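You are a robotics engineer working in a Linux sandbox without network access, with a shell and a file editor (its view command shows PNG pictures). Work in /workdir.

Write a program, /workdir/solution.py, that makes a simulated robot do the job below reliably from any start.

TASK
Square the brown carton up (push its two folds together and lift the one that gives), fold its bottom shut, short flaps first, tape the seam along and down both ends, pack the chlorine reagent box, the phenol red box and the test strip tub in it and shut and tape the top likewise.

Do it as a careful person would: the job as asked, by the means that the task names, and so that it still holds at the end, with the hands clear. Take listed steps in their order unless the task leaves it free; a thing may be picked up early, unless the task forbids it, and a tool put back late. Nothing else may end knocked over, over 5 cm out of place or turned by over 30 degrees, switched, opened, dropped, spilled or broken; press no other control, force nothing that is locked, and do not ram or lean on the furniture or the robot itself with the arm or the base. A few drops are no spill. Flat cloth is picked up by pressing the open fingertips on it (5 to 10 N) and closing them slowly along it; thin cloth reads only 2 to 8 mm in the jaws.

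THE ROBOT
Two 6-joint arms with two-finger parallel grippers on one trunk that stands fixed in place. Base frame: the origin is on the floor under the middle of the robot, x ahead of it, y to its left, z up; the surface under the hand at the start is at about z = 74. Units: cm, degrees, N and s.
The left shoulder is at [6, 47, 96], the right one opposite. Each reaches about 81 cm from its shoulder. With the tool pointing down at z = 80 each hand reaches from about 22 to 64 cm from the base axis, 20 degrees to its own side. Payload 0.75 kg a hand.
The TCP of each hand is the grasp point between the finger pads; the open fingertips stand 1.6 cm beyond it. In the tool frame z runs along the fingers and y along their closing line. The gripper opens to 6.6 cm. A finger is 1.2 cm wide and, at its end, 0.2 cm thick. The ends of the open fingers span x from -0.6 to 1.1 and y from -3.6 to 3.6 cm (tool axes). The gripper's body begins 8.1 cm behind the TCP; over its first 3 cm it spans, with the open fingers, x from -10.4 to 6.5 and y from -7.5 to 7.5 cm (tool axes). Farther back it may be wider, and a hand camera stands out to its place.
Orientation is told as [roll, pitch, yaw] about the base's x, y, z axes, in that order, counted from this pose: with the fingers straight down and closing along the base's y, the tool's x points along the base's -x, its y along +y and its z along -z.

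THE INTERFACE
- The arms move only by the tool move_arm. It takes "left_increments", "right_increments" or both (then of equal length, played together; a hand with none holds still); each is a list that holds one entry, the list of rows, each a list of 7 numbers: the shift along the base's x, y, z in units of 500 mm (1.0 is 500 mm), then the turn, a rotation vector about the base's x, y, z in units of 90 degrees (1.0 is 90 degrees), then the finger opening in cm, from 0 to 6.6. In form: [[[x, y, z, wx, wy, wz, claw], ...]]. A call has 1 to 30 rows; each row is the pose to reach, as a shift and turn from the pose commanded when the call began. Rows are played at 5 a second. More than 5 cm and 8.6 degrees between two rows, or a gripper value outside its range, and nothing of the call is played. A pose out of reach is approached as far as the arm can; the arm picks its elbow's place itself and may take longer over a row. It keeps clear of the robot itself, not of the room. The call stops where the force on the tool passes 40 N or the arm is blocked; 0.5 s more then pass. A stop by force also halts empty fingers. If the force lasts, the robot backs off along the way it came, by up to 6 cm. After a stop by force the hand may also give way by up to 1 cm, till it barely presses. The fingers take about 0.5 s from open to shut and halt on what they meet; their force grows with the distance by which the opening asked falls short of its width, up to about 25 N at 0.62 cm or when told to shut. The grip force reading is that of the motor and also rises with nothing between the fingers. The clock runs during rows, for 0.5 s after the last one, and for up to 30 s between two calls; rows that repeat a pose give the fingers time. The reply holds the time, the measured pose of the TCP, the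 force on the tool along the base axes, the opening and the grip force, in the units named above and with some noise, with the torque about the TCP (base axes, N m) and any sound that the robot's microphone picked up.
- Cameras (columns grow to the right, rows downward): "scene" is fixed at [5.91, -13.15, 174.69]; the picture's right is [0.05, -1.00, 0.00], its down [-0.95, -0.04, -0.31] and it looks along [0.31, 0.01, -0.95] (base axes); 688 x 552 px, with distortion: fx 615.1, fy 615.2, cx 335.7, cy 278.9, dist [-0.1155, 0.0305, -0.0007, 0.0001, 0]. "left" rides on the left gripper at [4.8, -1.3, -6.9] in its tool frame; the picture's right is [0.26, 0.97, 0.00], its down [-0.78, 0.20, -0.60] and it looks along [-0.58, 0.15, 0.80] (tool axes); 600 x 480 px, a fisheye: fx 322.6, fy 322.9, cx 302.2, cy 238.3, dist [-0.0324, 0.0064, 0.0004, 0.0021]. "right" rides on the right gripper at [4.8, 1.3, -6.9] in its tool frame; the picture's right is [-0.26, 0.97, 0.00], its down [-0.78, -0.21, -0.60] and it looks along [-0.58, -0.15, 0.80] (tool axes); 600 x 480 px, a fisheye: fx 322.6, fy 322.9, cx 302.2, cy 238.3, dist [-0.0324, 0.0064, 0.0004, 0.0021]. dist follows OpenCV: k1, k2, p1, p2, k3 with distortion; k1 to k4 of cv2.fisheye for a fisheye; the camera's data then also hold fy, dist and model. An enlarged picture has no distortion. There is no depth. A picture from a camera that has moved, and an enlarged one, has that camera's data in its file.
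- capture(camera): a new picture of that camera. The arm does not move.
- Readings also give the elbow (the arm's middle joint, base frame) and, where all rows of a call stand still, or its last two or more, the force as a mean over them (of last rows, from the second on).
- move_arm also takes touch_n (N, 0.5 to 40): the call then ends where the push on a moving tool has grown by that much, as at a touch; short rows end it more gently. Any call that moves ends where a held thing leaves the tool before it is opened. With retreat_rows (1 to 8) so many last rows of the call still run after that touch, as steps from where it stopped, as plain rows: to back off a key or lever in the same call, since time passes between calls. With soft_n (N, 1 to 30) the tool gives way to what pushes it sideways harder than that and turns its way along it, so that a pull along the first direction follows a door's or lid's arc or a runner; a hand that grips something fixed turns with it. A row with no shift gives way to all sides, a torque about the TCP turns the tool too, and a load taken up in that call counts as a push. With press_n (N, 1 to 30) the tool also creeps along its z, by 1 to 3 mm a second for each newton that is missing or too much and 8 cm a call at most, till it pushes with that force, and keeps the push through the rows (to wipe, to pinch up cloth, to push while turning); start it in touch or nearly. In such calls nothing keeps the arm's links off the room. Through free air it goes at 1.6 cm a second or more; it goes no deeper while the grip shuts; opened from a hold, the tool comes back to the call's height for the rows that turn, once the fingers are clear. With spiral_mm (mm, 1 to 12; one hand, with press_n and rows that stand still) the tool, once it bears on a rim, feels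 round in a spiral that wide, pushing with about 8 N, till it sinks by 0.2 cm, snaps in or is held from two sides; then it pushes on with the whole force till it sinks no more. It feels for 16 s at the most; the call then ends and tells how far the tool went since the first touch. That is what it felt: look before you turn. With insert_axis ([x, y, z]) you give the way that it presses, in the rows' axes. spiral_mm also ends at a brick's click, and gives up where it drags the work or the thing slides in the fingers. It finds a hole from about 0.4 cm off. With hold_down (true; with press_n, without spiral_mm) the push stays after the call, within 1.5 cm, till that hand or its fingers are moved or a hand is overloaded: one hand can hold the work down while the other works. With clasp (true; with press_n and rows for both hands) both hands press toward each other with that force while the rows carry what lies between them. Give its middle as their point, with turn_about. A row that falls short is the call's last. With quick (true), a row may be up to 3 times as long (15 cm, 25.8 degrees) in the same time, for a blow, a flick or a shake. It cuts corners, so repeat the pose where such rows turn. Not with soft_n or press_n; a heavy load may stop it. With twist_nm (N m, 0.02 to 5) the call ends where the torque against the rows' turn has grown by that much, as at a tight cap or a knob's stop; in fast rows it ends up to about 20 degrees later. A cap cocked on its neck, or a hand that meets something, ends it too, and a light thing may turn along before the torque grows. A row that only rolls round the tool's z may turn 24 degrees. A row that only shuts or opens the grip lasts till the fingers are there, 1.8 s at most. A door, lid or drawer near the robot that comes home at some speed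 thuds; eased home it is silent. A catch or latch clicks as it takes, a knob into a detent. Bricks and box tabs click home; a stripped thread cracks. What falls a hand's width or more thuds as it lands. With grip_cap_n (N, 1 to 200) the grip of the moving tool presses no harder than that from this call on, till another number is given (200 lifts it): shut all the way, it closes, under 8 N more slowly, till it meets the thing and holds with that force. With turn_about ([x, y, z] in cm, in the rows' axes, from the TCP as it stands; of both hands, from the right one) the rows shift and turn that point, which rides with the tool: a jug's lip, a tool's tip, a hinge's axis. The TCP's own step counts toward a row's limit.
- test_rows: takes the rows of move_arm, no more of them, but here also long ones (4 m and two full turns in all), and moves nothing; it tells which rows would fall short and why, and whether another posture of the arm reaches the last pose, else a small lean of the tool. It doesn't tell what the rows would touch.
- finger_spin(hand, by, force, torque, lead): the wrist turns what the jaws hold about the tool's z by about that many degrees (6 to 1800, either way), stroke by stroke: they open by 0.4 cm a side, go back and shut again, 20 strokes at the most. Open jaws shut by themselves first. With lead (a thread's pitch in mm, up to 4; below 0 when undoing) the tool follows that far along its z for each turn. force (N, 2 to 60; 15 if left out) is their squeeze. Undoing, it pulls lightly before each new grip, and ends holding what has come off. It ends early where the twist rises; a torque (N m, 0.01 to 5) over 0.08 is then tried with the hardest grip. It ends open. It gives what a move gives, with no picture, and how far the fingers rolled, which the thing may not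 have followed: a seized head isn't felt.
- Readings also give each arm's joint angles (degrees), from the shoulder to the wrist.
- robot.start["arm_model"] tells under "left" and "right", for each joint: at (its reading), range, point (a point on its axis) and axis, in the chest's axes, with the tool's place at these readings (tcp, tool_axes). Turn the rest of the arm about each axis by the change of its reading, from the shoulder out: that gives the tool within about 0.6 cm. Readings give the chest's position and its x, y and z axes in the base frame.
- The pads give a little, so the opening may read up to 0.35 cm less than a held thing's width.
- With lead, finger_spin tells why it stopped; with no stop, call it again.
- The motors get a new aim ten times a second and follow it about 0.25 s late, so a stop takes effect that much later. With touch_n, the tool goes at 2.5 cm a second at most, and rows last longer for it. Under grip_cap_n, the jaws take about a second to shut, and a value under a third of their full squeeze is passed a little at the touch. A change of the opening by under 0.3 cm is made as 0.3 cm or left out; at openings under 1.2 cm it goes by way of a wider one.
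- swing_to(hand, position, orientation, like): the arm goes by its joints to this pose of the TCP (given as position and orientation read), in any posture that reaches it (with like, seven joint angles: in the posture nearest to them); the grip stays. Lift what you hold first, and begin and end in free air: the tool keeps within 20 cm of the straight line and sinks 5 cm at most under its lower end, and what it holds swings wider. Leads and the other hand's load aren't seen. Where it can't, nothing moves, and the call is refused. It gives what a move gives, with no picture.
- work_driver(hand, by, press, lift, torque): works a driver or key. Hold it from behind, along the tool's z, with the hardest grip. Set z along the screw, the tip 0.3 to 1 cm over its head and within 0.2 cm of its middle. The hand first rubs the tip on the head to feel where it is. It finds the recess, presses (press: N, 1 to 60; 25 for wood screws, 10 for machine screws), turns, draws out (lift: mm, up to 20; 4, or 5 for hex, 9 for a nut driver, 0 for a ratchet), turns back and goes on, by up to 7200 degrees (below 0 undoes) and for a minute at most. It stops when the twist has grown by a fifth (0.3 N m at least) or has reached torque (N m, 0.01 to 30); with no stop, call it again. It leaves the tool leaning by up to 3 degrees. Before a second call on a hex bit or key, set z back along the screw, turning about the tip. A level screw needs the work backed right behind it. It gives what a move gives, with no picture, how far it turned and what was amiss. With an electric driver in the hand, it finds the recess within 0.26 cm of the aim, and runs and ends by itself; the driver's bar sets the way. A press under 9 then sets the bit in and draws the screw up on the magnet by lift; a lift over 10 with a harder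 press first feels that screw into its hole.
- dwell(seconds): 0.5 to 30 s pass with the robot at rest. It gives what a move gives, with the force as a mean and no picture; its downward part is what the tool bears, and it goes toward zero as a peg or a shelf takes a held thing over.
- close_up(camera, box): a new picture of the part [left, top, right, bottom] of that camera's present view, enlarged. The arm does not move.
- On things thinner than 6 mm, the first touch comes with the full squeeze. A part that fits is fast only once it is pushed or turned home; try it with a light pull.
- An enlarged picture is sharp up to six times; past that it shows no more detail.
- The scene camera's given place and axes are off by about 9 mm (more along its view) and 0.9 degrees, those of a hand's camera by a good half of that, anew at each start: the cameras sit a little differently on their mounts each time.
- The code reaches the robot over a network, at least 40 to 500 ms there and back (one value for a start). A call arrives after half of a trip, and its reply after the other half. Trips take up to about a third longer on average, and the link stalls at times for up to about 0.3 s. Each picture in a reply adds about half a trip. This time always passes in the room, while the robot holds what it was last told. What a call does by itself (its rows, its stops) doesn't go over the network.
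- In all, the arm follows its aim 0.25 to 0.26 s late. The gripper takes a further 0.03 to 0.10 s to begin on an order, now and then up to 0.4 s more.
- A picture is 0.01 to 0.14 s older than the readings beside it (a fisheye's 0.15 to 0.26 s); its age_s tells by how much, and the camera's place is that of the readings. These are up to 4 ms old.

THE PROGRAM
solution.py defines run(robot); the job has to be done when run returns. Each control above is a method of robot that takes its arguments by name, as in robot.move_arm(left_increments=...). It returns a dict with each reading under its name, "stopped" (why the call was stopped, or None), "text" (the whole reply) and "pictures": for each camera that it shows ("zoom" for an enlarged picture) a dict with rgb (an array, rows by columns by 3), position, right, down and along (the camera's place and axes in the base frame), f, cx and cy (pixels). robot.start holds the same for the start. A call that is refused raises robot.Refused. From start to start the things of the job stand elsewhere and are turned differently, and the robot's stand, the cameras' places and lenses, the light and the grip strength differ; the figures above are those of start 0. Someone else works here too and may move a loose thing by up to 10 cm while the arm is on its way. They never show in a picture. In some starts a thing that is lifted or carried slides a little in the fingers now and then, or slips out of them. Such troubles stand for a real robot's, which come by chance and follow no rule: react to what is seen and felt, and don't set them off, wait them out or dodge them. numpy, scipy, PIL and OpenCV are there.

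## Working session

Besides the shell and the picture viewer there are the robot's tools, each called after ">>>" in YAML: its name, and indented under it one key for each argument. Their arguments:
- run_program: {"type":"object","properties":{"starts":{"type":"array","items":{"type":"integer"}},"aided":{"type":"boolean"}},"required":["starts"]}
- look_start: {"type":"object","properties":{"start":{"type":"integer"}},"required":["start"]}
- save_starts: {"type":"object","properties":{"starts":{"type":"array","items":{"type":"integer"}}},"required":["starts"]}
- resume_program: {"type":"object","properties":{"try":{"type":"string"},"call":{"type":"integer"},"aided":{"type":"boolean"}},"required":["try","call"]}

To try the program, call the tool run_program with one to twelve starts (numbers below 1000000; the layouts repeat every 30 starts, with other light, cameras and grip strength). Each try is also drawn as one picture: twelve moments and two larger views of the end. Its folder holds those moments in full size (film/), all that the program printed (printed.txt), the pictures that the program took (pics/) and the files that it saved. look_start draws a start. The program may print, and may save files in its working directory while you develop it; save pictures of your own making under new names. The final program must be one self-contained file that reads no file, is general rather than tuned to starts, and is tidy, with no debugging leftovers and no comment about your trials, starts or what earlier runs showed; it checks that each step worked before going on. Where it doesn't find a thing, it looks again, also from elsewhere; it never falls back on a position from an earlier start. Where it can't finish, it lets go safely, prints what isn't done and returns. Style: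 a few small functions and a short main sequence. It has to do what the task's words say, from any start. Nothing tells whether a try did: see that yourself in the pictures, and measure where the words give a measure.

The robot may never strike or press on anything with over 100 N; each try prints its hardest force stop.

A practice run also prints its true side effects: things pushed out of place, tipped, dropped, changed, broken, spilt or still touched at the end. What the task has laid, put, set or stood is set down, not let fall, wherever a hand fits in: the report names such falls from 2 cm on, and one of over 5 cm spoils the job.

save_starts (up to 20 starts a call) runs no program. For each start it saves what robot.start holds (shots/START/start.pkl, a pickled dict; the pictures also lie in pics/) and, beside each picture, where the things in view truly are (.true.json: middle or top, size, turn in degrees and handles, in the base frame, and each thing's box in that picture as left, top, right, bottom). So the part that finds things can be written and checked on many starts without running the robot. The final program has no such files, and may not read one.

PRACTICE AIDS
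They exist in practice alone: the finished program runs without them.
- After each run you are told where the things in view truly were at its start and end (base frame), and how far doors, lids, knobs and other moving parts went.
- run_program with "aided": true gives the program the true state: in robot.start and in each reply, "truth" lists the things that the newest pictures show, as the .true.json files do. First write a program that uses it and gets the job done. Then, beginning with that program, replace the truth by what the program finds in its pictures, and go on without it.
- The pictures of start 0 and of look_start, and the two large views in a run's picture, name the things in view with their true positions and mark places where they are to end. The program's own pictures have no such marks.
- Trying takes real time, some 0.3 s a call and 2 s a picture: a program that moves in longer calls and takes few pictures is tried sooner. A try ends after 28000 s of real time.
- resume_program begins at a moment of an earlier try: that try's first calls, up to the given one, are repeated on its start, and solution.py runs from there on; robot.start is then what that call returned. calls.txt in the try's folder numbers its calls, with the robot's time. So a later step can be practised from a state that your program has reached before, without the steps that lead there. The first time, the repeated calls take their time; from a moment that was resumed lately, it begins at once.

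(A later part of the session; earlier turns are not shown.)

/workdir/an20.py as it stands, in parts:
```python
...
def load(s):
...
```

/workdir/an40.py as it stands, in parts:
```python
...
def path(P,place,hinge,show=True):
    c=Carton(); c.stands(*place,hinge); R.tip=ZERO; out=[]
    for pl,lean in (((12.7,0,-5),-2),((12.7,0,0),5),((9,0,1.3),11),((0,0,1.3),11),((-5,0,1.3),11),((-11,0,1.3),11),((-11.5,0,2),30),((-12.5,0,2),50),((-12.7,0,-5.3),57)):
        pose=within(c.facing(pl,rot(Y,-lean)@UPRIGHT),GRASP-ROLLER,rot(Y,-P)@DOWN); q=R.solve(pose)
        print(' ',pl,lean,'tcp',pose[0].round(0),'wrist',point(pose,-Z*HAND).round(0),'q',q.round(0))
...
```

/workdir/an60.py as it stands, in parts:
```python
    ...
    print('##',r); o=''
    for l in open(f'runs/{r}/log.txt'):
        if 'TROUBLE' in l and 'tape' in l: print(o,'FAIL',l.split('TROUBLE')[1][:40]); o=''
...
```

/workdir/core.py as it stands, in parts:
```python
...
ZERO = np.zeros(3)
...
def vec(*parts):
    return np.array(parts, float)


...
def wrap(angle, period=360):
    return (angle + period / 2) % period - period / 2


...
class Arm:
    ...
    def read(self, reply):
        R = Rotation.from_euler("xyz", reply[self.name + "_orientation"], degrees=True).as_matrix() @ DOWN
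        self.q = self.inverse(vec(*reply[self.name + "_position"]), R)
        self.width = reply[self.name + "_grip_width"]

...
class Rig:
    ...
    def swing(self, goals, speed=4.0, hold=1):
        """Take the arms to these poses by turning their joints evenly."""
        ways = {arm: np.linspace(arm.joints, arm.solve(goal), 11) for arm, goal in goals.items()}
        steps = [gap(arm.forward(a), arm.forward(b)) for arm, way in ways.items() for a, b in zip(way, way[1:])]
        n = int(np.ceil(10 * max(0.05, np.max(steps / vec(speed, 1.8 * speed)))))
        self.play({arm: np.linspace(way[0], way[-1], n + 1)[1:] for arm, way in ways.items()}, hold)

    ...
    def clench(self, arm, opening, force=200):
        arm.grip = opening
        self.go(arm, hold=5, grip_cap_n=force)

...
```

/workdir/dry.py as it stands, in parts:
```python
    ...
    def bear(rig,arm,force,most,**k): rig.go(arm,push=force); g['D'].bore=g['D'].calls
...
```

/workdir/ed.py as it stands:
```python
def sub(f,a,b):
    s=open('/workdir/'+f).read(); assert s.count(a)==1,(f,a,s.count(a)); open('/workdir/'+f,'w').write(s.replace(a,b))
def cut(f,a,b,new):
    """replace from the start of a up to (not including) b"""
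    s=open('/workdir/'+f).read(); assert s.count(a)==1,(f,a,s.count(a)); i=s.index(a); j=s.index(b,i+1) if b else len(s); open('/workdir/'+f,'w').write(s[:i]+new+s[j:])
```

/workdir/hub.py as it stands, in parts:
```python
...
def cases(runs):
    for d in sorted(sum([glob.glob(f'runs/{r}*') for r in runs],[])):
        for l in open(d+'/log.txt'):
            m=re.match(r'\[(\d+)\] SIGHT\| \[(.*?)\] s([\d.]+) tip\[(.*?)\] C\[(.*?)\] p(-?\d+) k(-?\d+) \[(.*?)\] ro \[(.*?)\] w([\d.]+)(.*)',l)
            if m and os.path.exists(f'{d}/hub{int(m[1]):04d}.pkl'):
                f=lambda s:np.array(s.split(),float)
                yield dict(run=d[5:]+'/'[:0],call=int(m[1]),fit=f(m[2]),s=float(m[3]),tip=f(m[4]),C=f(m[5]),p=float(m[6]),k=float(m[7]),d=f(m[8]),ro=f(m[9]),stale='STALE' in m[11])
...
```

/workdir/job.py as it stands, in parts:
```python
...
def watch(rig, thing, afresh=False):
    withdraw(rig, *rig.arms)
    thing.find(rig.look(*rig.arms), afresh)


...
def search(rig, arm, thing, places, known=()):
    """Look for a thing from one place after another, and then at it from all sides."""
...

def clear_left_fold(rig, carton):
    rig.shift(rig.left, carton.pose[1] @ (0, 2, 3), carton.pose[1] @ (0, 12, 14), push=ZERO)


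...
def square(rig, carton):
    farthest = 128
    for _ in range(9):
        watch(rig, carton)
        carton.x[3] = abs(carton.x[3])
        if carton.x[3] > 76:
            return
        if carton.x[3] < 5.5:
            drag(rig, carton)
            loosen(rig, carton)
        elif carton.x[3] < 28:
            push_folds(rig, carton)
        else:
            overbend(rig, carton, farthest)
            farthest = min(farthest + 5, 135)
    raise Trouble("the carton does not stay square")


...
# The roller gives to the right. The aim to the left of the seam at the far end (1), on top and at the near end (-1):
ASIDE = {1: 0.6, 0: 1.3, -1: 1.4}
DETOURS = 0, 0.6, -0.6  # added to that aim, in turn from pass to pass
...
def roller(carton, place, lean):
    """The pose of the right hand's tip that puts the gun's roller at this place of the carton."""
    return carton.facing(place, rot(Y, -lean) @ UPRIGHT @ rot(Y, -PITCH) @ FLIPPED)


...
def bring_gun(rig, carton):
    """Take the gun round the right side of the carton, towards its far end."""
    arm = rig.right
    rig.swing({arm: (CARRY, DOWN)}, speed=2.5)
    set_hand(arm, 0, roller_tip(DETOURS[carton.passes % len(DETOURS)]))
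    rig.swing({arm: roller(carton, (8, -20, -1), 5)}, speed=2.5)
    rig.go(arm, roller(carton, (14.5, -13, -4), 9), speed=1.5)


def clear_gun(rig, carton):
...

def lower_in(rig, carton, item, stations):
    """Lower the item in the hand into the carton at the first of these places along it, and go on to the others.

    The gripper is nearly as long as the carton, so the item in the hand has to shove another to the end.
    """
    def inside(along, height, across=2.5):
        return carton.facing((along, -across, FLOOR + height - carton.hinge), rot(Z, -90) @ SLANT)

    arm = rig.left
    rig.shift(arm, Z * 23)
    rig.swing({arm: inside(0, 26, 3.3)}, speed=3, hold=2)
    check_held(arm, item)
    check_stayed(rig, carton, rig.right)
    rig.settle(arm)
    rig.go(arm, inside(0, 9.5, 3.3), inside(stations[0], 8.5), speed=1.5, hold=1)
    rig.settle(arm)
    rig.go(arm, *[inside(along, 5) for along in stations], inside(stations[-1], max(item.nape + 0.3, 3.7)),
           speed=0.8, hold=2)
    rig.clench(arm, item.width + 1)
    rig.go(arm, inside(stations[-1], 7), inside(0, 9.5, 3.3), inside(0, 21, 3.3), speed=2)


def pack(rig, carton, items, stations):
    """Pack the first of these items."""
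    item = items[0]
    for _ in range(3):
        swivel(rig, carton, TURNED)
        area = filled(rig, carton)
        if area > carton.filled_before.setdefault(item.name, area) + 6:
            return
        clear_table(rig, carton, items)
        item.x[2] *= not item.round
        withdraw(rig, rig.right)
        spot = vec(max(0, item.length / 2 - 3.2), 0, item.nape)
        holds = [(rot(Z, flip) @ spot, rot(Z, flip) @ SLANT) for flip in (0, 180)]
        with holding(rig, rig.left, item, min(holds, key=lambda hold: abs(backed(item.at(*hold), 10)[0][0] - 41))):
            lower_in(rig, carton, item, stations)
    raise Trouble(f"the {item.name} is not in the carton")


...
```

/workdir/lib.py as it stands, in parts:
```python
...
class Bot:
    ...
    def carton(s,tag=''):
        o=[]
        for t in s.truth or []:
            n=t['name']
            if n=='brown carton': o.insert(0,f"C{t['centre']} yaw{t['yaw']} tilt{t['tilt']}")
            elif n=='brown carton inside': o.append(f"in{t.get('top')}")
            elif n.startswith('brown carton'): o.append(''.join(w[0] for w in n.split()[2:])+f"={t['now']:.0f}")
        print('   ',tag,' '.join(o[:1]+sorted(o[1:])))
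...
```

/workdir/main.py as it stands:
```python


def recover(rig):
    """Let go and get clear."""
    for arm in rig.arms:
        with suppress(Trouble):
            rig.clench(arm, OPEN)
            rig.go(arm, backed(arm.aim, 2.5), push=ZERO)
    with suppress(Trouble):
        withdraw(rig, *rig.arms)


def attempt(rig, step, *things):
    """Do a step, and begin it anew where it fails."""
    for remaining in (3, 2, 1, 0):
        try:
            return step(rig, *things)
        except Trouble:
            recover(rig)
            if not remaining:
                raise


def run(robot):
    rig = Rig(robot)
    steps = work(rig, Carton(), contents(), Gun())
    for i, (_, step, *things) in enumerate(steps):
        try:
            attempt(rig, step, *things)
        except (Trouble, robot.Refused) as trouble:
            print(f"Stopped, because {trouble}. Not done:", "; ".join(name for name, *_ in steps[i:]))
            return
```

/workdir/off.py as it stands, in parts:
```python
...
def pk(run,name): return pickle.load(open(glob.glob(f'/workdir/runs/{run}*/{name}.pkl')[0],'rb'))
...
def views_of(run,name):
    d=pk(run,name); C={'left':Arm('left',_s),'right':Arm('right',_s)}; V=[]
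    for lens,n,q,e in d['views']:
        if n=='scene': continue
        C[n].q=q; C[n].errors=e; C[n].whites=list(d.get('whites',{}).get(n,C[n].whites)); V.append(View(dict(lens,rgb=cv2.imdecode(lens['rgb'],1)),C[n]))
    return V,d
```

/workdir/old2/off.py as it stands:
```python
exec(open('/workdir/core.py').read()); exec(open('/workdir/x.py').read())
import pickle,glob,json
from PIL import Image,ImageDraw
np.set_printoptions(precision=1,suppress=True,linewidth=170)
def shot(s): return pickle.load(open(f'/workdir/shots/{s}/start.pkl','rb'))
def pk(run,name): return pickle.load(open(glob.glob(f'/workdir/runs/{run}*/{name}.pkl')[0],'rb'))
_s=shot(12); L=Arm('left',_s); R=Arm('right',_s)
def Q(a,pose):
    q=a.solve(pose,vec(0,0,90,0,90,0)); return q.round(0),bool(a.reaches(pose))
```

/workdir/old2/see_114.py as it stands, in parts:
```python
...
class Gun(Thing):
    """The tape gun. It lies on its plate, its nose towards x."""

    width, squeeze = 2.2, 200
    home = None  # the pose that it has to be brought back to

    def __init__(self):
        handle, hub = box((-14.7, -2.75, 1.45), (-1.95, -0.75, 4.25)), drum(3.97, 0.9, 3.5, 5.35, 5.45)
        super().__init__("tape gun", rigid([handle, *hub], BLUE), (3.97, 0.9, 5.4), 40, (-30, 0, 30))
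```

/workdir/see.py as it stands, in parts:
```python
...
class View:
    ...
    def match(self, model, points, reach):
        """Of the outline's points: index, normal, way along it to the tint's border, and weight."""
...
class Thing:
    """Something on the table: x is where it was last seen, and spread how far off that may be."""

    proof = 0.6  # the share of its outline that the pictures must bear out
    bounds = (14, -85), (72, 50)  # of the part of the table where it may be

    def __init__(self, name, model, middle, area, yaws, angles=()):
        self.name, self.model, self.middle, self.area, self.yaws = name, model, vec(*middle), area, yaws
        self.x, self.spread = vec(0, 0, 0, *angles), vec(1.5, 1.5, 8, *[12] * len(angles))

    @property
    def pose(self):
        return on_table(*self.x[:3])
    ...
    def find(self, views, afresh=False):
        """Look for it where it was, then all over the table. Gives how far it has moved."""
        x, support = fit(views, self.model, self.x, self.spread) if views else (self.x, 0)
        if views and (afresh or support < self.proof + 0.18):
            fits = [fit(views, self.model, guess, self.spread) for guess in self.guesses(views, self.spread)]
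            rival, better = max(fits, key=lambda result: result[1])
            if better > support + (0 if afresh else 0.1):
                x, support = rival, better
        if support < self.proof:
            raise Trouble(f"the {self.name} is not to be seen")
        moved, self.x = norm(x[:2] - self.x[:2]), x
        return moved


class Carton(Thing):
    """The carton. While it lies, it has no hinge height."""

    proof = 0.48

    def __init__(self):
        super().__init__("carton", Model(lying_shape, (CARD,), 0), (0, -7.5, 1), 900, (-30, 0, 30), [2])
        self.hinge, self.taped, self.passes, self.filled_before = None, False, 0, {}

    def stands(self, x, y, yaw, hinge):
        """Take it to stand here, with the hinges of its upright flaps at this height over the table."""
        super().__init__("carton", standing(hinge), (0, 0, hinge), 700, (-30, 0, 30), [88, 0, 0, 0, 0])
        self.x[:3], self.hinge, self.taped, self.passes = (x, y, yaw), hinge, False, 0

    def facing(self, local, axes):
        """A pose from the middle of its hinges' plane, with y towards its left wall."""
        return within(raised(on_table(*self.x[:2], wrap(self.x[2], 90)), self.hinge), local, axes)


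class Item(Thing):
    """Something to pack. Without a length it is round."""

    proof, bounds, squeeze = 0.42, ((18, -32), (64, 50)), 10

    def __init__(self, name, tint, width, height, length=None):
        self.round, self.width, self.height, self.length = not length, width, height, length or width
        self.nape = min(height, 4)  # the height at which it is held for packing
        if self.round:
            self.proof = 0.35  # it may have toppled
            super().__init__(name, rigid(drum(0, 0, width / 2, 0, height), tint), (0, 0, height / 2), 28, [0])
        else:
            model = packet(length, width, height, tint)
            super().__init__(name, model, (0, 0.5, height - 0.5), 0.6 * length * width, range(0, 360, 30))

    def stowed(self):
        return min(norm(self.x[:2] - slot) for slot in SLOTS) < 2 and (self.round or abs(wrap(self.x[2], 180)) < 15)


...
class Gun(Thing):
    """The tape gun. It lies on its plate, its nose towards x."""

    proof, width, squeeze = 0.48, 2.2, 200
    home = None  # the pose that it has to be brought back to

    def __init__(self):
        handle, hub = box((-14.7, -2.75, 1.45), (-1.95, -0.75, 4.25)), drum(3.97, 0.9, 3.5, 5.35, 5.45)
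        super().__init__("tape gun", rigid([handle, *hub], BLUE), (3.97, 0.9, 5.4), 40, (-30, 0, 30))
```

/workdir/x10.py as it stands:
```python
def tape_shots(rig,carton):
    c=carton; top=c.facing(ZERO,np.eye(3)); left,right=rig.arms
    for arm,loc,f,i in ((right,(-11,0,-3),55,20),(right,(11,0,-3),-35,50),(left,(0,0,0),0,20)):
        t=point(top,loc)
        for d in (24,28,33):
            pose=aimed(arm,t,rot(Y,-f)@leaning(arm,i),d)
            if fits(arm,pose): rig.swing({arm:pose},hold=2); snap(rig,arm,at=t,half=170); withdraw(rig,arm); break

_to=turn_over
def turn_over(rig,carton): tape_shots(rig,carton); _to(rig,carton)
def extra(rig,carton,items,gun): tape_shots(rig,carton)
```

```bash
cd /workdir && cp see.py old2/see_132.py && cp job.py old2/job_132.py && python3 - <<'E'
from ed import *
sub('see.py','''    proof = 0.6  # the share of its outline that the pictures must bear out
''','''    proof, doubt = 0.48, 0.8  # the share of its outline that the pictures must bear out, and that ends the search
''')
sub('see.py','support < self.proof + 0.18','support < self.doubt')
sub('see.py','''    proof = 0.48

    def __init__(self):
        super().__init__("carton"''','''    def __init__(self):
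        super().__init__("carton"''')
sub('see.py','proof, bounds, squeeze = 0.42, ((18, -32), (64, 50)), 10','proof, doubt, bounds, squeeze = 0.42, 0.6, ((18, -32), (64, 50)), 10')
sub('see.py','proof, width, squeeze = 0.48, 2.2, 200','width, squeeze = 2.2, 200')
sub('see.py','(3.97, 0.9, 5.4), 40, (-30, 0, 30))','(3.97, 0.9, 5.4), 40, range(-60, 61, 10))')
sub('job.py','''    clear_left_fold(rig, carton)
    carton.x[3] = 45''','''    clear_left_fold(rig, carton)
    carton.x[3] = 35''')
sub('job.py','''    for _ in range(9):
        watch(rig, carton)
''','''    for _ in range(9):
        watch(rig, carton, afresh=True)
''')
sub('job.py','ASIDE = {1: 0.6,','ASIDE = {1: 1.0,')
sub('job.py','''        if area > carton.filled_before.setdefault(item.name, area) + 6:''','''        if area > carton.filled_before.get(item.name, np.inf) + 10:''')
sub('job.py','''            lower_in(rig, carton, item, stations)
''','''            carton.filled_before[item.name] = area
            lower_in(rig, carton, item, stations)
''')
sub('job.py','''    rig.swing({arm: roller(carton, (8, -20, -1), 5)}, speed=2.5)
''','''    rig.swing({arm: roller(carton, (8, -20, -1), 5)}, speed=2.5)
    rig.clench(arm, 0, 10)  # held loosely, the gun sinks till its handle rests
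    rig.clench(arm, 0)
''')
sub('main.py','for remaining in (3, 2, 1, 0):','for remaining in reversed(range(6)):')
E
cat > an62.py <<'E'
exec(open('/workdir/off.py').read())
import sys,re,os
for r in sys.argv[2:]:
    for l in open(f'runs/{r}/log.txt'):
        m=re.match(r'\[(\d+)\] (find|NOT FOUND) (carton|tape)',l)
        if not m or m[3]!=sys.argv[1]: continue
        s=re.search(r' s(\d\.\d+)',l); s=float(s[1]) if s else 0
        n=f'f{int(m[1]):04d}'; 
        if not os.path.exists(f'runs/{r}/{n}.pkl'): continue
        d=pk(r+'/',n) if 0 else pickle.load(open(f'runs/{r}/{n}.pkl','rb'))
        if not d['views']: continue
        if m[3]=='carton':
            if s>=0.8 and (d['hinge'] or d['x'][3]<20): continue
            th=Carton()
            if d['hinge']: th.stands(0,0,0,d['hinge'])
        else:
            if d['x'][:2].any() and s>0.8: continue
            th=Gun()
        V,_=views_of(r+'/.',n) if 0 else views_of(r[:-0 or None],n) if len(glob.glob(f'runs/{r}*'))==1 else (None,0)
        if V is None:
            _pk=pk; pk=lambda a,b: d; V,_=views_of(r,n); pk=_pk
        th.x=d['x'].copy(); t=time.time()
        try: th.find(V,afresh=m[3]=='carton' and not d['hinge'])
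        except Trouble: print(r,n,'NF',l[:60].strip()); continue
        old=re.search(r'\[([-\d. ]+)\] err',l); old=vec(*map(float,old[1].split())) if old else th.x*0
        diff=np.abs(th.x-old); diff[2]=abs(wrap(diff[2]))
        if diff[:2].max()>0.4 or diff[2:].max()>2.5: print(r,n,'old',old,s,'new',th.x.round(1),f'{time.time()-t:.1f}s',re.findall(r'W=\d+|err \[.*?\]',l))
E
(timeout 500 python3 an62.py carton 132_start{12,14,15,0,1,3,7,8} > /tmp/o1 2>&1 &  timeout 500 python3 an62.py tape 132_start{0,1,3,5,7,8,11,13,17} 127_start{2,4,6,9,10,12,16} > /tmp/o2 2>&1; wait); cut -c1-200 /tmp/o1; echo; cut -c1-200 /tmp/o2
```

```text
132_start12 f0211 old [45.3  0.9 -3.5 41.8] 0.66 new [45.3  1.1 -3.3 32.3] 1.6s ['err [-0.7 -0.1 -0.5]', 'W=33']
132_start12 f0224 old [45.3  1.  -3.5 41.8] 0.67 new [45.3  1.1 -3.4 32.4] 1.7s ['err [-0.7 -0 -0.5]', 'W=33']
132_start12 f0237 old [45.3  0.9 -3.5 41.9] 0.67 new [45.3  1.1 -3.3 32.3] 1.6s ['err [-0.7 -0.1 -0.5]', 'W=33']
132_start12 f0250 old [45.3  1.  -3.5 41.9] 0.66 new [45.3  1.1 -3.4 32.4] 1.9s ['err [-0.7 -0 -0.5]', 'W=33']
132_start14 f0217 old [45.9  0.5 -0.5 42.9] 0.68 new [46.   0.6 -0.5 33.9] 1.7s ['err [0.2 -0.4 -0.5]', 'W=34']
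132_start14 f0230 old [46.   0.6 -0.5 43. ] 0.69 new [46.   0.7 -0.2 33.4] 1.6s ['err [0.3 -0.3 -0.5]', 'W=34']
132_start14 f0243 old [45.9  0.6 -0.6 42.9] 0.69 new [46.   0.7 -0.4 33.9] 1.4s ['err [0.2 -0.3 -0.6]', 'W=34']
132_start14 f0256 old [46.   0.5 -0.5 42.7] 0.69 new [46.   0.7 -0.2 33.3] 1.5s ['err [0.3 -0.4 -0.5]', 'W=34']
132_start15 f0246 old [45.9  0.4 -0.6 43.2] 0.66 new [45.9  0.4 -0.5 33.2] 1.4s ['err [0.6 0.3 0.4]', 'W=34']
132_start15 f0259 old [45.9  0.4 -0.7 43.1] 0.68 new [45.9  0.4 -0.5 33.3] 1.5s ['err [0.6 0.3 0.3]', 'W=34']
132_start15 f0272 old [45.9  0.4 -0.7 43.1] 0.68 new [45.9  0.4 -0.6 33.2] 1.6s ['err [0.6 0.3 0.3]', 'W=34']
132_start15 f0285 old [45.9  0.4 -0.7 43.2] 0.67 new [46.   0.4 -0.6 33.1] 1.9s ['err [0.6 0.3 0.3]', 'W=34']
132_start0 f0660 old [38.7  0.1 -1.1 89.7  2.9  2.1  0.1  7.5] 0.79 new [38.8 -0.1 -1.6 90.1  0.8  3.5  0.9  4.9] 4.1s ['err [0.7 -0.5 -0.3]', 'W=89']
132_start0 f0673 old [39.4 -0.  -3.1 90.  88.  88.   1.7  0.5] 0.72 new [39.4  0.3 -3.3 86.  88.  88.   0.9  0.5] 1.5s ['err [0.8 -0.4 -1.1]', 'W=89']
132_start8 f0726 old [ 35.8  -6.5  76.2  90.9  97.   97.  102.6  99.3] 0.73 new [35.8 -6.4 76.4 91.1 88.  88.  92.4 90.3] 1.4s ['err [-0.2 -0.4 -1.1]', 'W=90']

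132_start5 f0376 old [ 0. -0.  0.] 0 new [ 44.3 -62.7  16.3] 1.8s []
132_start5 f0378 old [ 44.  -59.7 -30. ] 0.7 new [ 44.2 -62.7  13.5] 1.5s ['err [-1.9 2.2 -46]']
132_start5 f0382 old [ 44.  -59.6 -29.2] 0.69 new [ 44.3 -62.6  15.1] 2.4s ['err [-1.9 2.3 -45.2]']
132_start5 f0384 NF [384] NOT FOUND tape gun 0.41 [45.9 -61.9 16]
132_start5 f0396 old [ 43.9 -59.7 -29.1] 0.65 new [ 44.2 -62.7  14.4] 1.8s ['err [-2 2.2 -45.1]']
132_start5 f0400 old [ 43.9 -59.6 -28.9] 0.71 new [ 44.3 -62.6  15.1] 3.0s ['err [-2 2.3 -44.9]']
132_start5 f0402 NF [402] NOT FOUND tape gun 0.39 [45.9 -61.9 16]
132_start5 f0414 old [ 43.9 -59.7 -28.7] 0.65 new [ 44.2 -62.7  14.5] 2.0s ['err [-2 2.2 -44.7]']
132_start5 f0418 old [ 43.9 -59.7 -28.4] 0.7 new [ 44.3 -62.7  15.3] 2.5s ['err [-2 2.2 -44.4]']
132_start5 f0420 NF [420] NOT FOUND tape gun 0.37 [45.9 -61.9 16]
132_start5 f0432 old [ 43.9 -59.7 -28.7] 0.65 new [ 44.2 -62.7  14.3] 1.0s ['err [-2 2.2 -44.7]']
132_start5 f0436 old [ 43.9 -59.7 -28.1] 0.7 new [ 44.3 -62.7  15.2] 2.0s ['err [-2 2.2 -44.1]']
132_start5 f0438 old [ 0. -0.  0.] 0 new [ 44.4 -62.6  15.7] 1.0s []
132_start11 f0765 old [ 51.8 -50.3   1.4] 0.68 new [ 51.8 -50.5   4.6] 1.6s ['err [0.7 0.2 -2.6]']
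132_start13 f0342 old [ 44.5 -66.1  30.1] 0.55 new [ 43.4 -63.2 -14.8] 1.7s ['err [0.3 -3.1 44.1]']
```

```bash
cd /workdir && python3 - <<'E'
from ed import *
sub('main.py','''    """Let go and get clear."""
    for arm in rig.arms:
        with suppress(Trouble):
''','''    """Let go and get clear. What a hand still holds is first lowered till it rests."""
    for arm in rig.arms:
        if arm.grip == 0 and arm.width > 1.5:
            arm.load = ZERO
            with suppress(Trouble):
                rig.bear(arm, -Z * 2, 35)
        with suppress(Trouble):
''')
sub('main.py','''        except Trouble:
            recover''','''        except (Trouble, rig.robot.Refused):
            recover''')
E
cat main.py; python3 mk.py -c 1600 x1.py x10.py | grep -v CLEAR | tr '\n' ' '; python3 dry.py 18 21 24 27 29 | grep -v CLEAR | tr '\n' ' ' | sed "s/ dry  \['/:/g; s/ == end t=0'\]//g"
```

```text
def recover(rig):
    """Let go and get clear. What a hand still holds is first lowered till it rests."""
    for arm in rig.arms:
        if arm.grip == 0 and arm.width > 1.5:
            arm.load = ZERO
            with suppress(Trouble):
                rig.bear(arm, -Z * 2, 35)
        with suppress(Trouble):
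            rig.clench(arm, OPEN)
            rig.go(arm, backed(arm.aim, 2.5), push=ZERO)
    with suppress(Trouble):
        withdraw(rig, *rig.arms)


def attempt(rig, step, *things):
    """Do a step, and begin it anew where it fails."""
    for remaining in reversed(range(6)):
        try:
            return step(rig, *things)
        except (Trouble, rig.robot.Refused):
            recover(rig)
            if not remaining:
                raise


def run(robot):
    rig = Rig(robot)
    steps = work(rig, Carton(), contents(), Gun())
    for i, (_, step, *things) in enumerate(steps):
        try:
            attempt(rig, step, *things)
        except (Trouble, robot.Refused) as trouble:
            print(f"Stopped, because {trouble}. Not done:", "; ".join(name for name, *_ in steps[i:]))
            return
12  dry  ['[433] == end t=0']   18 :[433] 21 :[431] 24 :[433] 27 :[441] 29 :[427] 
```

>>> run_program:
  starts: [48,49,50,51,52,53,54,55,56,57,58,59]
  aided: true

```text
start 48: the program ran to its end; ended at 1593 s after 793 calls; force stops 0; side effects: none; picture: runs/133_start48/film.png
truly, at the start (base frame, cm): brown carton middle [35.5, -17.2, 74.2], turned -63.0 degrees; chlorine reagent box middle [29.9, 6.3, 75.7], turned 131.0 degrees; brown carton inside top [31.5, -19.2, 81.8], turned -63.0 degrees; phenol red box middle [46.3, 6.0, 75.5], turned -92.0 degrees; test strip tub middle [40.5, 24.5, 76.2], turned 51.0 degrees; brown carton left wall middle [33.9, -14.1, 74.8], turned to 2.0 degrees (shut 90.0, open 0.0); brown carton left bottom flap middle [26.4, -17.9, 74.8], turned to 0.0 degrees (shut 90.0, open 0.0); brown carton front bottom flap middle [27.6, -21.2, 74.2], turned to 0.0 degrees (shut 90.0, open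 0.0); brown carton left top flap middle [41.5, -10.3, 74.8], turned to 0.0 degrees (shut 90.0, open 0.0); brown carton front top flap middle [43.5, -13.2, 74.2], turned to 0.0 degrees (shut 90.0, open 0.0); brown carton back wall middle [42.2, -30.6, 75.1], turned to 178.0 degrees (shut 90.0, open 0.0); brown carton back bottom flap middle [34.3, -34.6, 75.1], turned to 0.0 degrees (shut 90.0, open 0.0); brown carton back top flap middle [50.2, -26.6, 75.1], turned to 0.0 degrees (shut 90.0, open 0.0); leaflet middle [75.5, -26.6, 87.3], turned -89.0 degrees
truly, at the end (base frame, cm): brown carton middle [37.1, 0.9, 79.2], turned -11.0 degrees; brown carton back top flap middle [35.0, -10.4, 84.3], turned to 90.2 degrees (shut 90.0, open 0.0); brown carton back wall middle [34.3, -14.2, 79.2], turned to 90.6 degrees (shut 90.0, open 0.0); brown carton right top flap middle [42.9, -8.0, 83.9], turned to 90.0 degrees (shut 90.0, open 0.0); brown carton left top flap middle [28.5, -5.2, 83.9], turned to 90.0 degrees (shut 90.0, open 0.0); brown carton front top flap middle [36.4, -2.8, 84.3], turned to 90.3 degrees (shut 90.0, open 0.0); brown carton right wall middle [46.7, -8.8, 79.2], turned to 89.4 degrees (shut 90.0, open 0.0); brown carton left wall middle [24.7, -4.5, 79.2], turned to 89.4 degrees (shut 90.0, open 0.0)
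truly, parts that move: brown carton left wall turns from 90 (shut) to 0 (open) degrees: 2 at the start, 2 to 128.7 on the way, 89.4 at the end; brown carton left bottom flap turns from 90 (shut) to 0 (open) degrees: 0 at the start, 0 to 145.4 on the way, 89.7 at the end; brown carton front bottom flap turns from 90 (shut) to 0 (open) degrees: 0 at the start, -1.9 to 90.3 on the way, 90 at the end; brown carton left top flap turns from 90 (shut) to 0 (open) degrees: 0 at the start, 0 to 146.2 on the way, 90 at the end; brown carton front top flap turns from 90 (shut) to 0 (open) degrees: 0 at the start, -6.1 to 90.3 on the way, 90.3 at the end; brown carton back wall turns from 90 (shut) to 0 (open) degrees: 178 at the start, 51.3 to 178 on the way, 90.6 at the end; brown carton back bottom flap turns from 90 (shut) to 0 (open) degrees: 0 at the start, -1.5 to 90.3 on the way, 90 at the end; brown carton back top flap turns from 90 (shut) to 0 (open) degrees: 0 at the start, -2.3 to 90.3 on the way, 90.2 at the end

start 49: the program ran to its end; ended at 1630 s after 835 calls; force stops 0; side effects: none; picture: runs/133_start49/film.png
truly, at the start (base frame, cm): brown carton middle [30.9, -15.2, 74.2], turned -105.0 degrees; chlorine reagent box middle [48.4, 1.9, 75.7], turned -136.0 degrees; brown carton inside top [26.6, -14.1, 81.8], turned -105.0 degrees; phenol red box middle [39.3, 21.8, 75.5], turned -87.0 degrees; test strip tub middle [30.8, 8.1, 76.2], turned -159.0 degrees; brown carton back top flap middle [35.6, -32.0, 75.1], turned to 0.0 degrees (shut 90.0, open 0.0); brown carton back wall middle [27.0, -29.7, 75.1], turned to 178.0 degrees (shut 90.0, open 0.0); brown carton front top flap middle [39.5, -17.6, 74.2], turned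 to 0.0 degrees (shut 90.0, open 0.0); brown carton left top flap middle [40.0, -14.1, 74.8], turned to 0.0 degrees (shut 90.0, open 0.0); brown carton left wall middle [31.8, -11.9, 74.8], turned to 2.0 degrees (shut 90.0, open 0.0); brown carton back bottom flap middle [18.5, -27.4, 75.1], turned to 0.0 degrees (shut 90.0, open 0.0); brown carton front bottom flap middle [22.3, -12.9, 74.2], turned to 0.0 degrees (shut 90.0, open 0.0); brown carton left bottom flap middle [23.6, -9.7, 74.8], turned to 0.0 degrees (shut 90.0, open 0.0); leaflet middle [68.9, -24.2, 87.3], turned -90.0 degrees
truly, at the end (base frame, cm): brown carton middle [37.6, 1.1, 79.2], turned -12.0 degrees; brown carton back top flap middle [35.4, -10.2, 84.3], turned to 90.3 degrees (shut 90.0, open 0.0); brown carton back wall middle [34.6, -13.9, 79.2], turned to 90.6 degrees (shut 90.0, open 0.0); brown carton right top flap middle [43.3, -7.9, 83.9], turned to 90.0 degrees (shut 90.0, open 0.0); brown carton left top flap middle [28.9, -4.9, 83.9], turned to 90.2 degrees (shut 90.0, open 0.0); brown carton front top flap middle [36.8, -2.6, 84.3], turned to 90.3 degrees (shut 90.0, open 0.0); brown carton right wall middle [47.1, -8.7, 79.2], turned to 89.4 degrees (shut 90.0, open 0.0); brown carton left wall middle [25.1, -4.2, 79.2], turned to 89.4 degrees (shut 90.0, open 0.0); leaflet middle [68.9, -24.2, 87.3], turned -90.0 degrees
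truly, parts that move: brown carton back top flap turns from 90 (shut) to 0 (open) degrees: 0 at the start, -1.3 to 90.6 on the way, 90.3 at the end; brown carton back wall turns from 90 (shut) to 0 (open) degrees: 178 at the start, 51.5 to 178 on the way, 90.6 at the end; brown carton front top flap turns from 90 (shut) to 0 (open) degrees: 0 at the start, -2.1 to 90.3 on the way, 90.3 at the end; brown carton left top flap turns from 90 (shut) to 0 (open) degrees: 0 at the start, 0 to 145.8 on the way, 90.2 at the end; brown carton left wall turns from 90 (shut) to 0 (open) degrees: 2 at the start, 2 to 128.5 on the way, 89.4 at the end; brown carton back bottom flap turns from 90 (shut) to 0 (open) degrees: 0 at the start, -0.3 to 90.3 on the way, 90 at the end; brown carton front bottom flap turns from 90 (shut) to 0 (open) degrees: 0 at the start, -0.8 to 90.3 on the way, 90 at the end; brown carton left bottom flap turns from 90 (shut) to 0 (open) degrees: 0 at the start, 0 to 145.5 on the way, 89.7 at the end

start 50: the program ran to its end; ended at 1501 s after 809 calls; force stops 0; side effects: none; picture: runs/133_start50/film.png
truly, at the start (base frame, cm): brown carton middle [36.7, -9.3, 74.2], turned -111.0 degrees; chlorine reagent box middle [47.0, 18.1, 75.7], turned -117.0 degrees; brown carton inside top [32.5, -7.6, 81.8], turned -111.0 degrees; phenol red box middle [37.8, 24.9, 75.5], turned 51.0 degrees; test strip tub middle [34.9, 36.5, 76.2], turned -43.0 degrees; brown carton left wall middle [37.9, -6.0, 74.8], turned to 2.0 degrees (shut 90.0, open 0.0); brown carton left bottom flap middle [30.0, -2.9, 74.8], turned to 0.0 degrees (shut 90.0, open 0.0); brown carton front bottom flap middle [28.4, -6.1, 74.2], turned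 to 0.0 degrees (shut 90.0, open 0.0); brown carton left top flap middle [45.9, -9.0, 74.8], turned to 0.0 degrees (shut 90.0, open 0.0); brown carton front top flap middle [45.0, -12.5, 74.2], turned to 0.0 degrees (shut 90.0, open 0.0); brown carton back wall middle [31.3, -23.2, 75.1], turned to 178.0 degrees (shut 90.0, open 0.0); brown carton back bottom flap middle [23.0, -20.0, 75.1], turned to 0.0 degrees (shut 90.0, open 0.0); brown carton back top flap middle [39.6, -26.4, 75.1], turned to 0.0 degrees (shut 90.0, open 0.0); leaflet middle [71.9, -12.5, 87.3], turned -90.0 degrees
truly, at the end (base frame, cm): brown carton middle [37.7, 1.9, 79.2], turned -13.0 degrees; brown carton back top flap middle [35.2, -9.4, 84.3], turned to 90.2 degrees (shut 90.0, open 0.0); brown carton back wall middle [34.3, -13.1, 79.2], turned to 90.3 degrees (shut 90.0, open 0.0); brown carton right top flap middle [43.2, -7.2, 83.9], turned to 90.0 degrees (shut 90.0, open 0.0); brown carton left top flap middle [28.8, -3.9, 83.9], turned to 90.0 degrees (shut 90.0, open 0.0); brown carton front top flap middle [36.8, -1.8, 84.3], turned to 90.3 degrees (shut 90.0, open 0.0); brown carton right wall middle [46.9, -8.1, 79.2], turned to 89.7 degrees (shut 90.0, open 0.0); brown carton left wall middle [25.1, -3.1, 79.2], turned to 89.7 degrees (shut 90.0, open 0.0); blue tape gun middle [49.7, -45.6, 76.9], turned -11.0 degrees
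truly, parts that move: brown carton left wall turns from 90 (shut) to 0 (open) degrees: 2 at the start, 2 to 128.5 on the way, 89.7 at the end; brown carton left bottom flap turns from 90 (shut) to 0 (open) degrees: 0 at the start, 0 to 139.9 on the way, 89.7 at the end; brown carton front bottom flap turns from 90 (shut) to 0 (open) degrees: 0 at the start, -1.8 to 90.3 on the way, 90 at the end; brown carton left top flap turns from 90 (shut) to 0 (open) degrees: 0 at the start, -0.2 to 145.6 on the way, 90 at the end; brown carton front top flap turns from 90 (shut) to 0 (open) degrees: 0 at the start, -5.3 to 90.3 on the way, 90.3 at the end; brown carton back wall turns from 90 (shut) to 0 (open) degrees: 178 at the start, 51.5 to 178 on the way, 90.3 at the end; brown carton back bottom flap turns from 90 (shut) to 0 (open) degrees: 0 at the start, -1.4 to 90.3 on the way, 90 at the end; brown carton back top flap turns from 90 (shut) to 0 (open) degrees: 0 at the start, -1.9 to 90.4 on the way, 90.2 at the end

start 51: the program ran to its end; ended at 16 s after 10 calls; force stops 0; side effects: none; picture: runs/133_start51/film.png
truly, at the start (base frame, cm): brown carton middle [39.1, -16.7, 74.2], turned -90.0 degrees; chlorine reagent box middle [30.0, 11.2, 75.7], turned -9.0 degrees; brown carton inside top [34.6, -16.7, 81.8], turned -90.0 degrees; phenol red box middle [49.2, 19.9, 75.5], turned 35.0 degrees; test strip tub middle [41.2, 15.8, 76.2], turned 60.0 degrees; brown carton left wall middle [39.1, -13.2, 74.8], turned to 2.0 degrees (shut 90.0, open 0.0); brown carton left bottom flap middle [30.6, -13.2, 74.8], turned to 0.0 degrees (shut 90.0, open 0.0); brown carton front bottom flap middle [30.2, -16.7, 74.2], turned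 to 0.0 degrees (shut 90.0, open 0.0); brown carton left top flap middle [47.6, -13.2, 74.8], turned to 0.0 degrees (shut 90.0, open 0.0); brown carton front top flap middle [48.0, -16.7, 74.2], turned to 0.0 degrees (shut 90.0, open 0.0); brown carton back wall middle [39.1, -31.7, 75.1], turned to 178.0 degrees (shut 90.0, open 0.0); brown carton back bottom flap middle [30.2, -31.7, 75.1], turned to 0.0 degrees (shut 90.0, open 0.0); brown carton back top flap middle [48.0, -31.7, 75.1], turned to 0.0 degrees (shut 90.0, open 0.0); brown carton right wall middle [39.1, -35.2, 74.4], turned to 2.0 degrees (shut 90.0, open 0.0); brown carton right bottom flap middle [30.6, -35.2, 74.4], turned to -0.0 degrees (shut 90.0, open 0.0); brown carton right top flap middle [47.6, -35.2, 74.4], turned to -0.0 degrees (shut 90.0, open 0.0)
truly, at the end (base frame, cm): brown carton middle [39.1, -16.7, 74.2], turned -90.0 degrees; chlorine reagent box middle [30.0, 11.2, 75.7], turned -9.0 degrees; brown carton inside top [34.6, -16.7, 81.8], turned -90.0 degrees; phenol red box middle [49.2, 19.9, 75.5], turned 35.0 degrees; test strip tub middle [41.2, 15.8, 76.2], turned 60.0 degrees; blue tape gun middle [40.5, -58.8, 76.9], turned 10.0 degrees; brown carton right bottom flap middle [30.6, -35.2, 74.4], turned to -0.0 degrees (shut 90.0, open 0.0); brown carton right wall middle [39.1, -35.2, 74.4], turned to 2.0 degrees (shut 90.0, open 0.0); brown carton back bottom flap middle [30.2, -31.7, 75.1], turned to 0.0 degrees (shut 90.0, open 0.0); brown carton back wall middle [39.1, -31.7, 75.1], turned to 178.0 degrees (shut 90.0, open 0.0); brown carton right top flap middle [47.6, -35.2, 74.4], turned to -0.0 degrees (shut 90.0, open 0.0); brown carton back top flap middle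 [48.0, -31.7, 75.1], turned to 0.0 degrees (shut 90.0, open 0.0)
truly, parts that move: brown carton left wall turns from 90 (shut) to 0 (open) degrees: 2 at the start, 2 to 2 on the way, 2 at the end; brown carton left bottom flap turns from 90 (shut) to 0 (open) degrees: 0 at the start, 0 to 0 on the way, 0 at the end; brown carton front bottom flap turns from 90 (shut) to 0 (open) degrees: 0 at the start, 0 to 0 on the way, 0 at the end; brown carton left top flap turns from 90 (shut) to 0 (open) degrees: 0 at the start, 0 to 0 on the way, 0 at the end; brown carton front top flap turns from 90 (shut) to 0 (open) degrees: 0 at the start, 0 to 0 on the way, 0 at the end; brown carton back wall turns from 90 (shut) to 0 (open) degrees: 178 at the start, 178 to 178 on the way, 178 at the end; brown carton back bottom flap turns from 90 (shut) to 0 (open) degrees: 0 at the start, 0 to 0 on the way, 0 at the end; brown carton back top flap turns from 90 (shut) to 0 (open) degrees: 0 at the start, 0 to 0 on the way, 0 at the end
crash

start 52: the program ran to its end; ended at 1658 s after 830 calls; force stops 0; side effects: none; picture: runs/133_start52/film.png
truly, at the start (base frame, cm): brown carton middle [34.9, -16.2, 74.2], turned -93.0 degrees; chlorine reagent box middle [36.4, 9.6, 75.7], turned 50.0 degrees; brown carton inside top [30.4, -15.9, 81.8], turned -93.0 degrees; phenol red box middle [34.6, 22.3, 75.5], turned -176.0 degrees; test strip tub middle [56.2, 2.7, 76.2], turned -149.0 degrees; brown carton left wall middle [35.0, -12.7, 74.8], turned to 2.0 degrees (shut 90.0, open 0.0); brown carton left bottom flap middle [26.5, -12.2, 74.8], turned to 0.0 degrees (shut 90.0, open 0.0); brown carton front bottom flap middle [26.0,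 -15.7, 74.2], turned to 0.0 degrees (shut 90.0, open 0.0); brown carton left top flap middle [43.5, -13.1, 74.8], turned to 0.0 degrees (shut 90.0, open 0.0); brown carton front top flap middle [43.7, -16.6, 74.2], turned to 0.0 degrees (shut 90.0, open 0.0); brown carton back wall middle [34.1, -31.1, 75.1], turned to 178.0 degrees (shut 90.0, open 0.0); brown carton back bottom flap middle [25.2, -30.7, 75.1], turned to 0.0 degrees (shut 90.0, open 0.0); brown carton back top flap middle [43.0, -31.6, 75.1], turned to 0.0 degrees (shut 90.0, open 0.0); leaflet middle [68.5, -24.4, 87.3], turned -90.0 degrees
truly, at the end (base frame, cm): brown carton middle [38.5, 0.9, 79.2], turned -11.0 degrees; brown carton back top flap middle [36.4, -10.4, 84.3], turned to 90.2 degrees (shut 90.0, open 0.0); brown carton back wall middle [35.7, -14.2, 79.2], turned to 90.6 degrees (shut 90.0, open 0.0); brown carton right top flap middle [44.3, -8.1, 83.9], turned to 90.0 degrees (shut 90.0, open 0.0); brown carton left top flap middle [29.9, -5.1, 83.9], turned to 90.1 degrees (shut 90.0, open 0.0); brown carton front top flap middle [37.8, -2.8, 84.3], turned to 90.3 degrees (shut 90.0, open 0.0); brown carton right wall middle [48.1, -8.8, 79.2], turned to 89.4 degrees (shut 90.0, open 0.0); brown carton left wall middle [26.1, -4.4, 79.2], turned to 89.4 degrees (shut 90.0, open 0.0); leaflet middle [68.6, -24.4, 87.3], turned -90.0 degrees
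truly, parts that move: brown carton left wall turns from 90 (shut) to 0 (open) degrees: 2 at the start, 2 to 126.3 on the way, 89.4 at the end; brown carton left bottom flap turns from 90 (shut) to 0 (open) degrees: 0 at the start, 0 to 145.2 on the way, 89.7 at the end; brown carton front bottom flap turns from 90 (shut) to 0 (open) degrees: 0 at the start, -1.6 to 90.3 on the way, 90 at the end; brown carton left top flap turns from 90 (shut) to 0 (open) degrees: 0 at the start, -0.1 to 145.7 on the way, 90.1 at the end; brown carton front top flap turns from 90 (shut) to 0 (open) degrees: 0 at the start, -5.6 to 90.3 on the way, 90.3 at the end; brown carton back wall turns from 90 (shut) to 0 (open) degrees: 178 at the start, 53.7 to 178 on the way, 90.6 at the end; brown carton back bottom flap turns from 90 (shut) to 0 (open) degrees: 0 at the start, -0.8 to 90.3 on the way, 90 at the end; brown carton back top flap turns from 90 (shut) to 0 (open) degrees: 0 at the start, -1.7 to 90.3 on the way, 90.2 at the end

start 53: the program ran to its end; ended at 1520 s after 762 calls; force stops 0; side effects: none; picture: runs/133_start53/film.png
truly, at the start (base frame, cm): chlorine reagent box middle [55.0, 4.8, 75.7], turned -55.0 degrees; brown carton inside top [38.0, -12.9, 81.8], turned -102.0 degrees; phenol red box middle [29.6, 16.2, 75.5], turned 103.0 degrees; test strip tub middle [39.5, 7.8, 76.2], turned 2.0 degrees; brown carton back bottom flap middle [30.7, -26.7, 75.1], turned to 0.0 degrees (shut 90.0, open 0.0); brown carton back wall middle [39.4, -28.5, 75.1], turned to 178.0 degrees (shut 90.0, open 0.0); brown carton front bottom flap middle [33.7, -12.0, 74.2], turned to 0.0 degrees (shut 90.0, open 0.0); brown carton back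 top flap middle [48.1, -30.3, 75.1], turned to 0.0 degrees (shut 90.0, open 0.0); brown carton left bottom flap middle [34.8, -8.6, 74.8], turned to 0.0 degrees (shut 90.0, open 0.0); brown carton left wall middle [43.1, -10.3, 74.8], turned to 2.0 degrees (shut 90.0, open 0.0); brown carton front top flap middle [51.1, -15.6, 74.2], turned to 0.0 degrees (shut 90.0, open 0.0); brown carton left top flap middle [51.4, -12.1, 74.8], turned to 0.0 degrees (shut 90.0, open 0.0); leaflet middle [72.4, -27.7, 87.3], turned -90.0 degrees
truly, at the end (base frame, cm): brown carton middle [38.0, 1.4, 79.2], turned -12.0 degrees; brown carton back top flap middle [35.4, -9.8, 84.3], turned to 90.2 degrees (shut 90.0, open 0.0); brown carton back wall middle [34.6, -13.6, 79.2], turned to 89.4 degrees (shut 90.0, open 0.0); brown carton right top flap middle [43.5, -7.5, 83.9], turned to 90.0 degrees (shut 90.0, open 0.0); brown carton left top flap middle [29.1, -4.6, 83.9], turned to 90.1 degrees (shut 90.0, open 0.0); brown carton front top flap middle [37.2, -2.3, 84.3], turned to 90.3 degrees (shut 90.0, open 0.0); brown carton right wall middle [47.2, -8.4, 79.2], turned to 90.6 degrees (shut 90.0, open 0.0); brown carton left wall middle [25.3, -3.7, 79.2], turned to 90.6 degrees (shut 90.0, open 0.0)
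truly, parts that move: brown carton back bottom flap turns from 90 (shut) to 0 (open) degrees: 0 at the start, -1.1 to 90.3 on the way, 90 at the end; brown carton back wall turns from 90 (shut) to 0 (open) degrees: 178 at the start, 49.3 to 178 on the way, 89.4 at the end; brown carton front bottom flap turns from 90 (shut) to 0 (open) degrees: 0 at the start, -0.6 to 90.3 on the way, 90 at the end; brown carton back top flap turns from 90 (shut) to 0 (open) degrees: 0 at the start, -2 to 90.4 on the way, 90.2 at the end; brown carton left bottom flap turns from 90 (shut) to 0 (open) degrees: 0 at the start, 0 to 144.1 on the way, 89.7 at the end; brown carton left wall turns from 90 (shut) to 0 (open) degrees: 2 at the start, 2 to 130.7 on the way, 90.6 at the end; brown carton front top flap turns from 90 (shut) to 0 (open) degrees: 0 at the start, -4.7 to 90.3 on the way, 90.3 at the end; brown carton left top flap turns from 90 (shut) to 0 (open) degrees: 0 at the start, 0 to 146.1 on the way, 90.1 at the end

start 54: the program ran to its end; ended at 1515 s after 807 calls; force stops 0; side effects: none; picture: runs/133_start54/film.png
truly, at the start (base frame, cm): brown carton middle [38.1, -11.4, 74.2], turned -87.0 degrees; chlorine reagent box middle [38.4, 16.8, 75.7], turned 138.0 degrees; brown carton inside top [33.7, -11.7, 81.8], turned -87.0 degrees; phenol red box middle [58.3, 14.4, 75.5], turned 79.0 degrees; test strip tub middle [55.2, 3.2, 76.2], turned 53.0 degrees; brown carton left bottom flap middle [29.5, -8.3, 74.8], turned to 0.0 degrees (shut 90.0, open 0.0); brown carton front bottom flap middle [29.3, -11.9, 74.2], turned to 0.0 degrees (shut 90.0, open 0.0); brown carton left wall middle [38.0, -7.9, 74.8], turned to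 2.0 degrees (shut 90.0, open 0.0); brown carton back bottom flap middle [30.0, -26.8, 75.1], turned to 0.0 degrees (shut 90.0, open 0.0); brown carton back wall middle [38.8, -26.4, 75.1], turned to 178.0 degrees (shut 90.0, open 0.0); brown carton left top flap middle [46.5, -7.5, 74.8], turned to 0.0 degrees (shut 90.0, open 0.0); brown carton front top flap middle [47.0, -11.0, 74.2], turned to 0.0 degrees (shut 90.0, open 0.0); brown carton back top flap middle [47.7, -26.0, 75.1], turned to 0.0 degrees (shut 90.0, open 0.0)
truly, at the end (base frame, cm): brown carton middle [37.5, 0.5, 79.2], turned -13.0 degrees; brown carton back top flap middle [35.0, -10.7, 84.3], turned to 90.2 degrees (shut 90.0, open 0.0); brown carton back wall middle [34.2, -14.5, 79.2], turned to 90.3 degrees (shut 90.0, open 0.0); brown carton right top flap middle [43.0, -8.6, 83.9], turned to 90.0 degrees (shut 90.0, open 0.0); brown carton left top flap middle [28.6, -5.3, 83.9], turned to 90.0 degrees (shut 90.0, open 0.0); brown carton front top flap middle [36.6, -3.2, 84.3], turned to 90.3 degrees (shut 90.0, open 0.0); brown carton right wall middle [46.7, -9.4, 79.2], turned to 89.7 degrees (shut 90.0, open 0.0); brown carton left wall middle [24.9, -4.5, 79.2], turned to 89.7 degrees (shut 90.0, open 0.0)
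truly, parts that move: brown carton left bottom flap turns from 90 (shut) to 0 (open) degrees: 0 at the start, 0 to 145.2 on the way, 89.7 at the end; brown carton front bottom flap turns from 90 (shut) to 0 (open) degrees: 0 at the start, -1.7 to 90.3 on the way, 90 at the end; brown carton left wall turns from 90 (shut) to 0 (open) degrees: 2 at the start, 2 to 132.5 on the way, 89.7 at the end; brown carton back bottom flap turns from 90 (shut) to 0 (open) degrees: 0 at the start, -0.8 to 90.3 on the way, 90 at the end; brown carton back wall turns from 90 (shut) to 0 (open) degrees: 178 at the start, 47.5 to 178 on the way, 90.3 at the end; brown carton left top flap turns from 90 (shut) to 0 (open) degrees: 0 at the start, 0 to 145.8 on the way, 90 at the end; brown carton front top flap turns from 90 (shut) to 0 (open) degrees: 0 at the start, -2.3 to 90.3 on the way, 90.3 at the end; brown carton back top flap turns from 90 (shut) to 0 (open) degrees: 0 at the start, -1.2 to 90.4 on the way, 90.2 at the end

start 55: the program ran to its end; ended at 1447 s after 764 calls; force stops 0; side effects: none; picture: runs/133_start55/film.png
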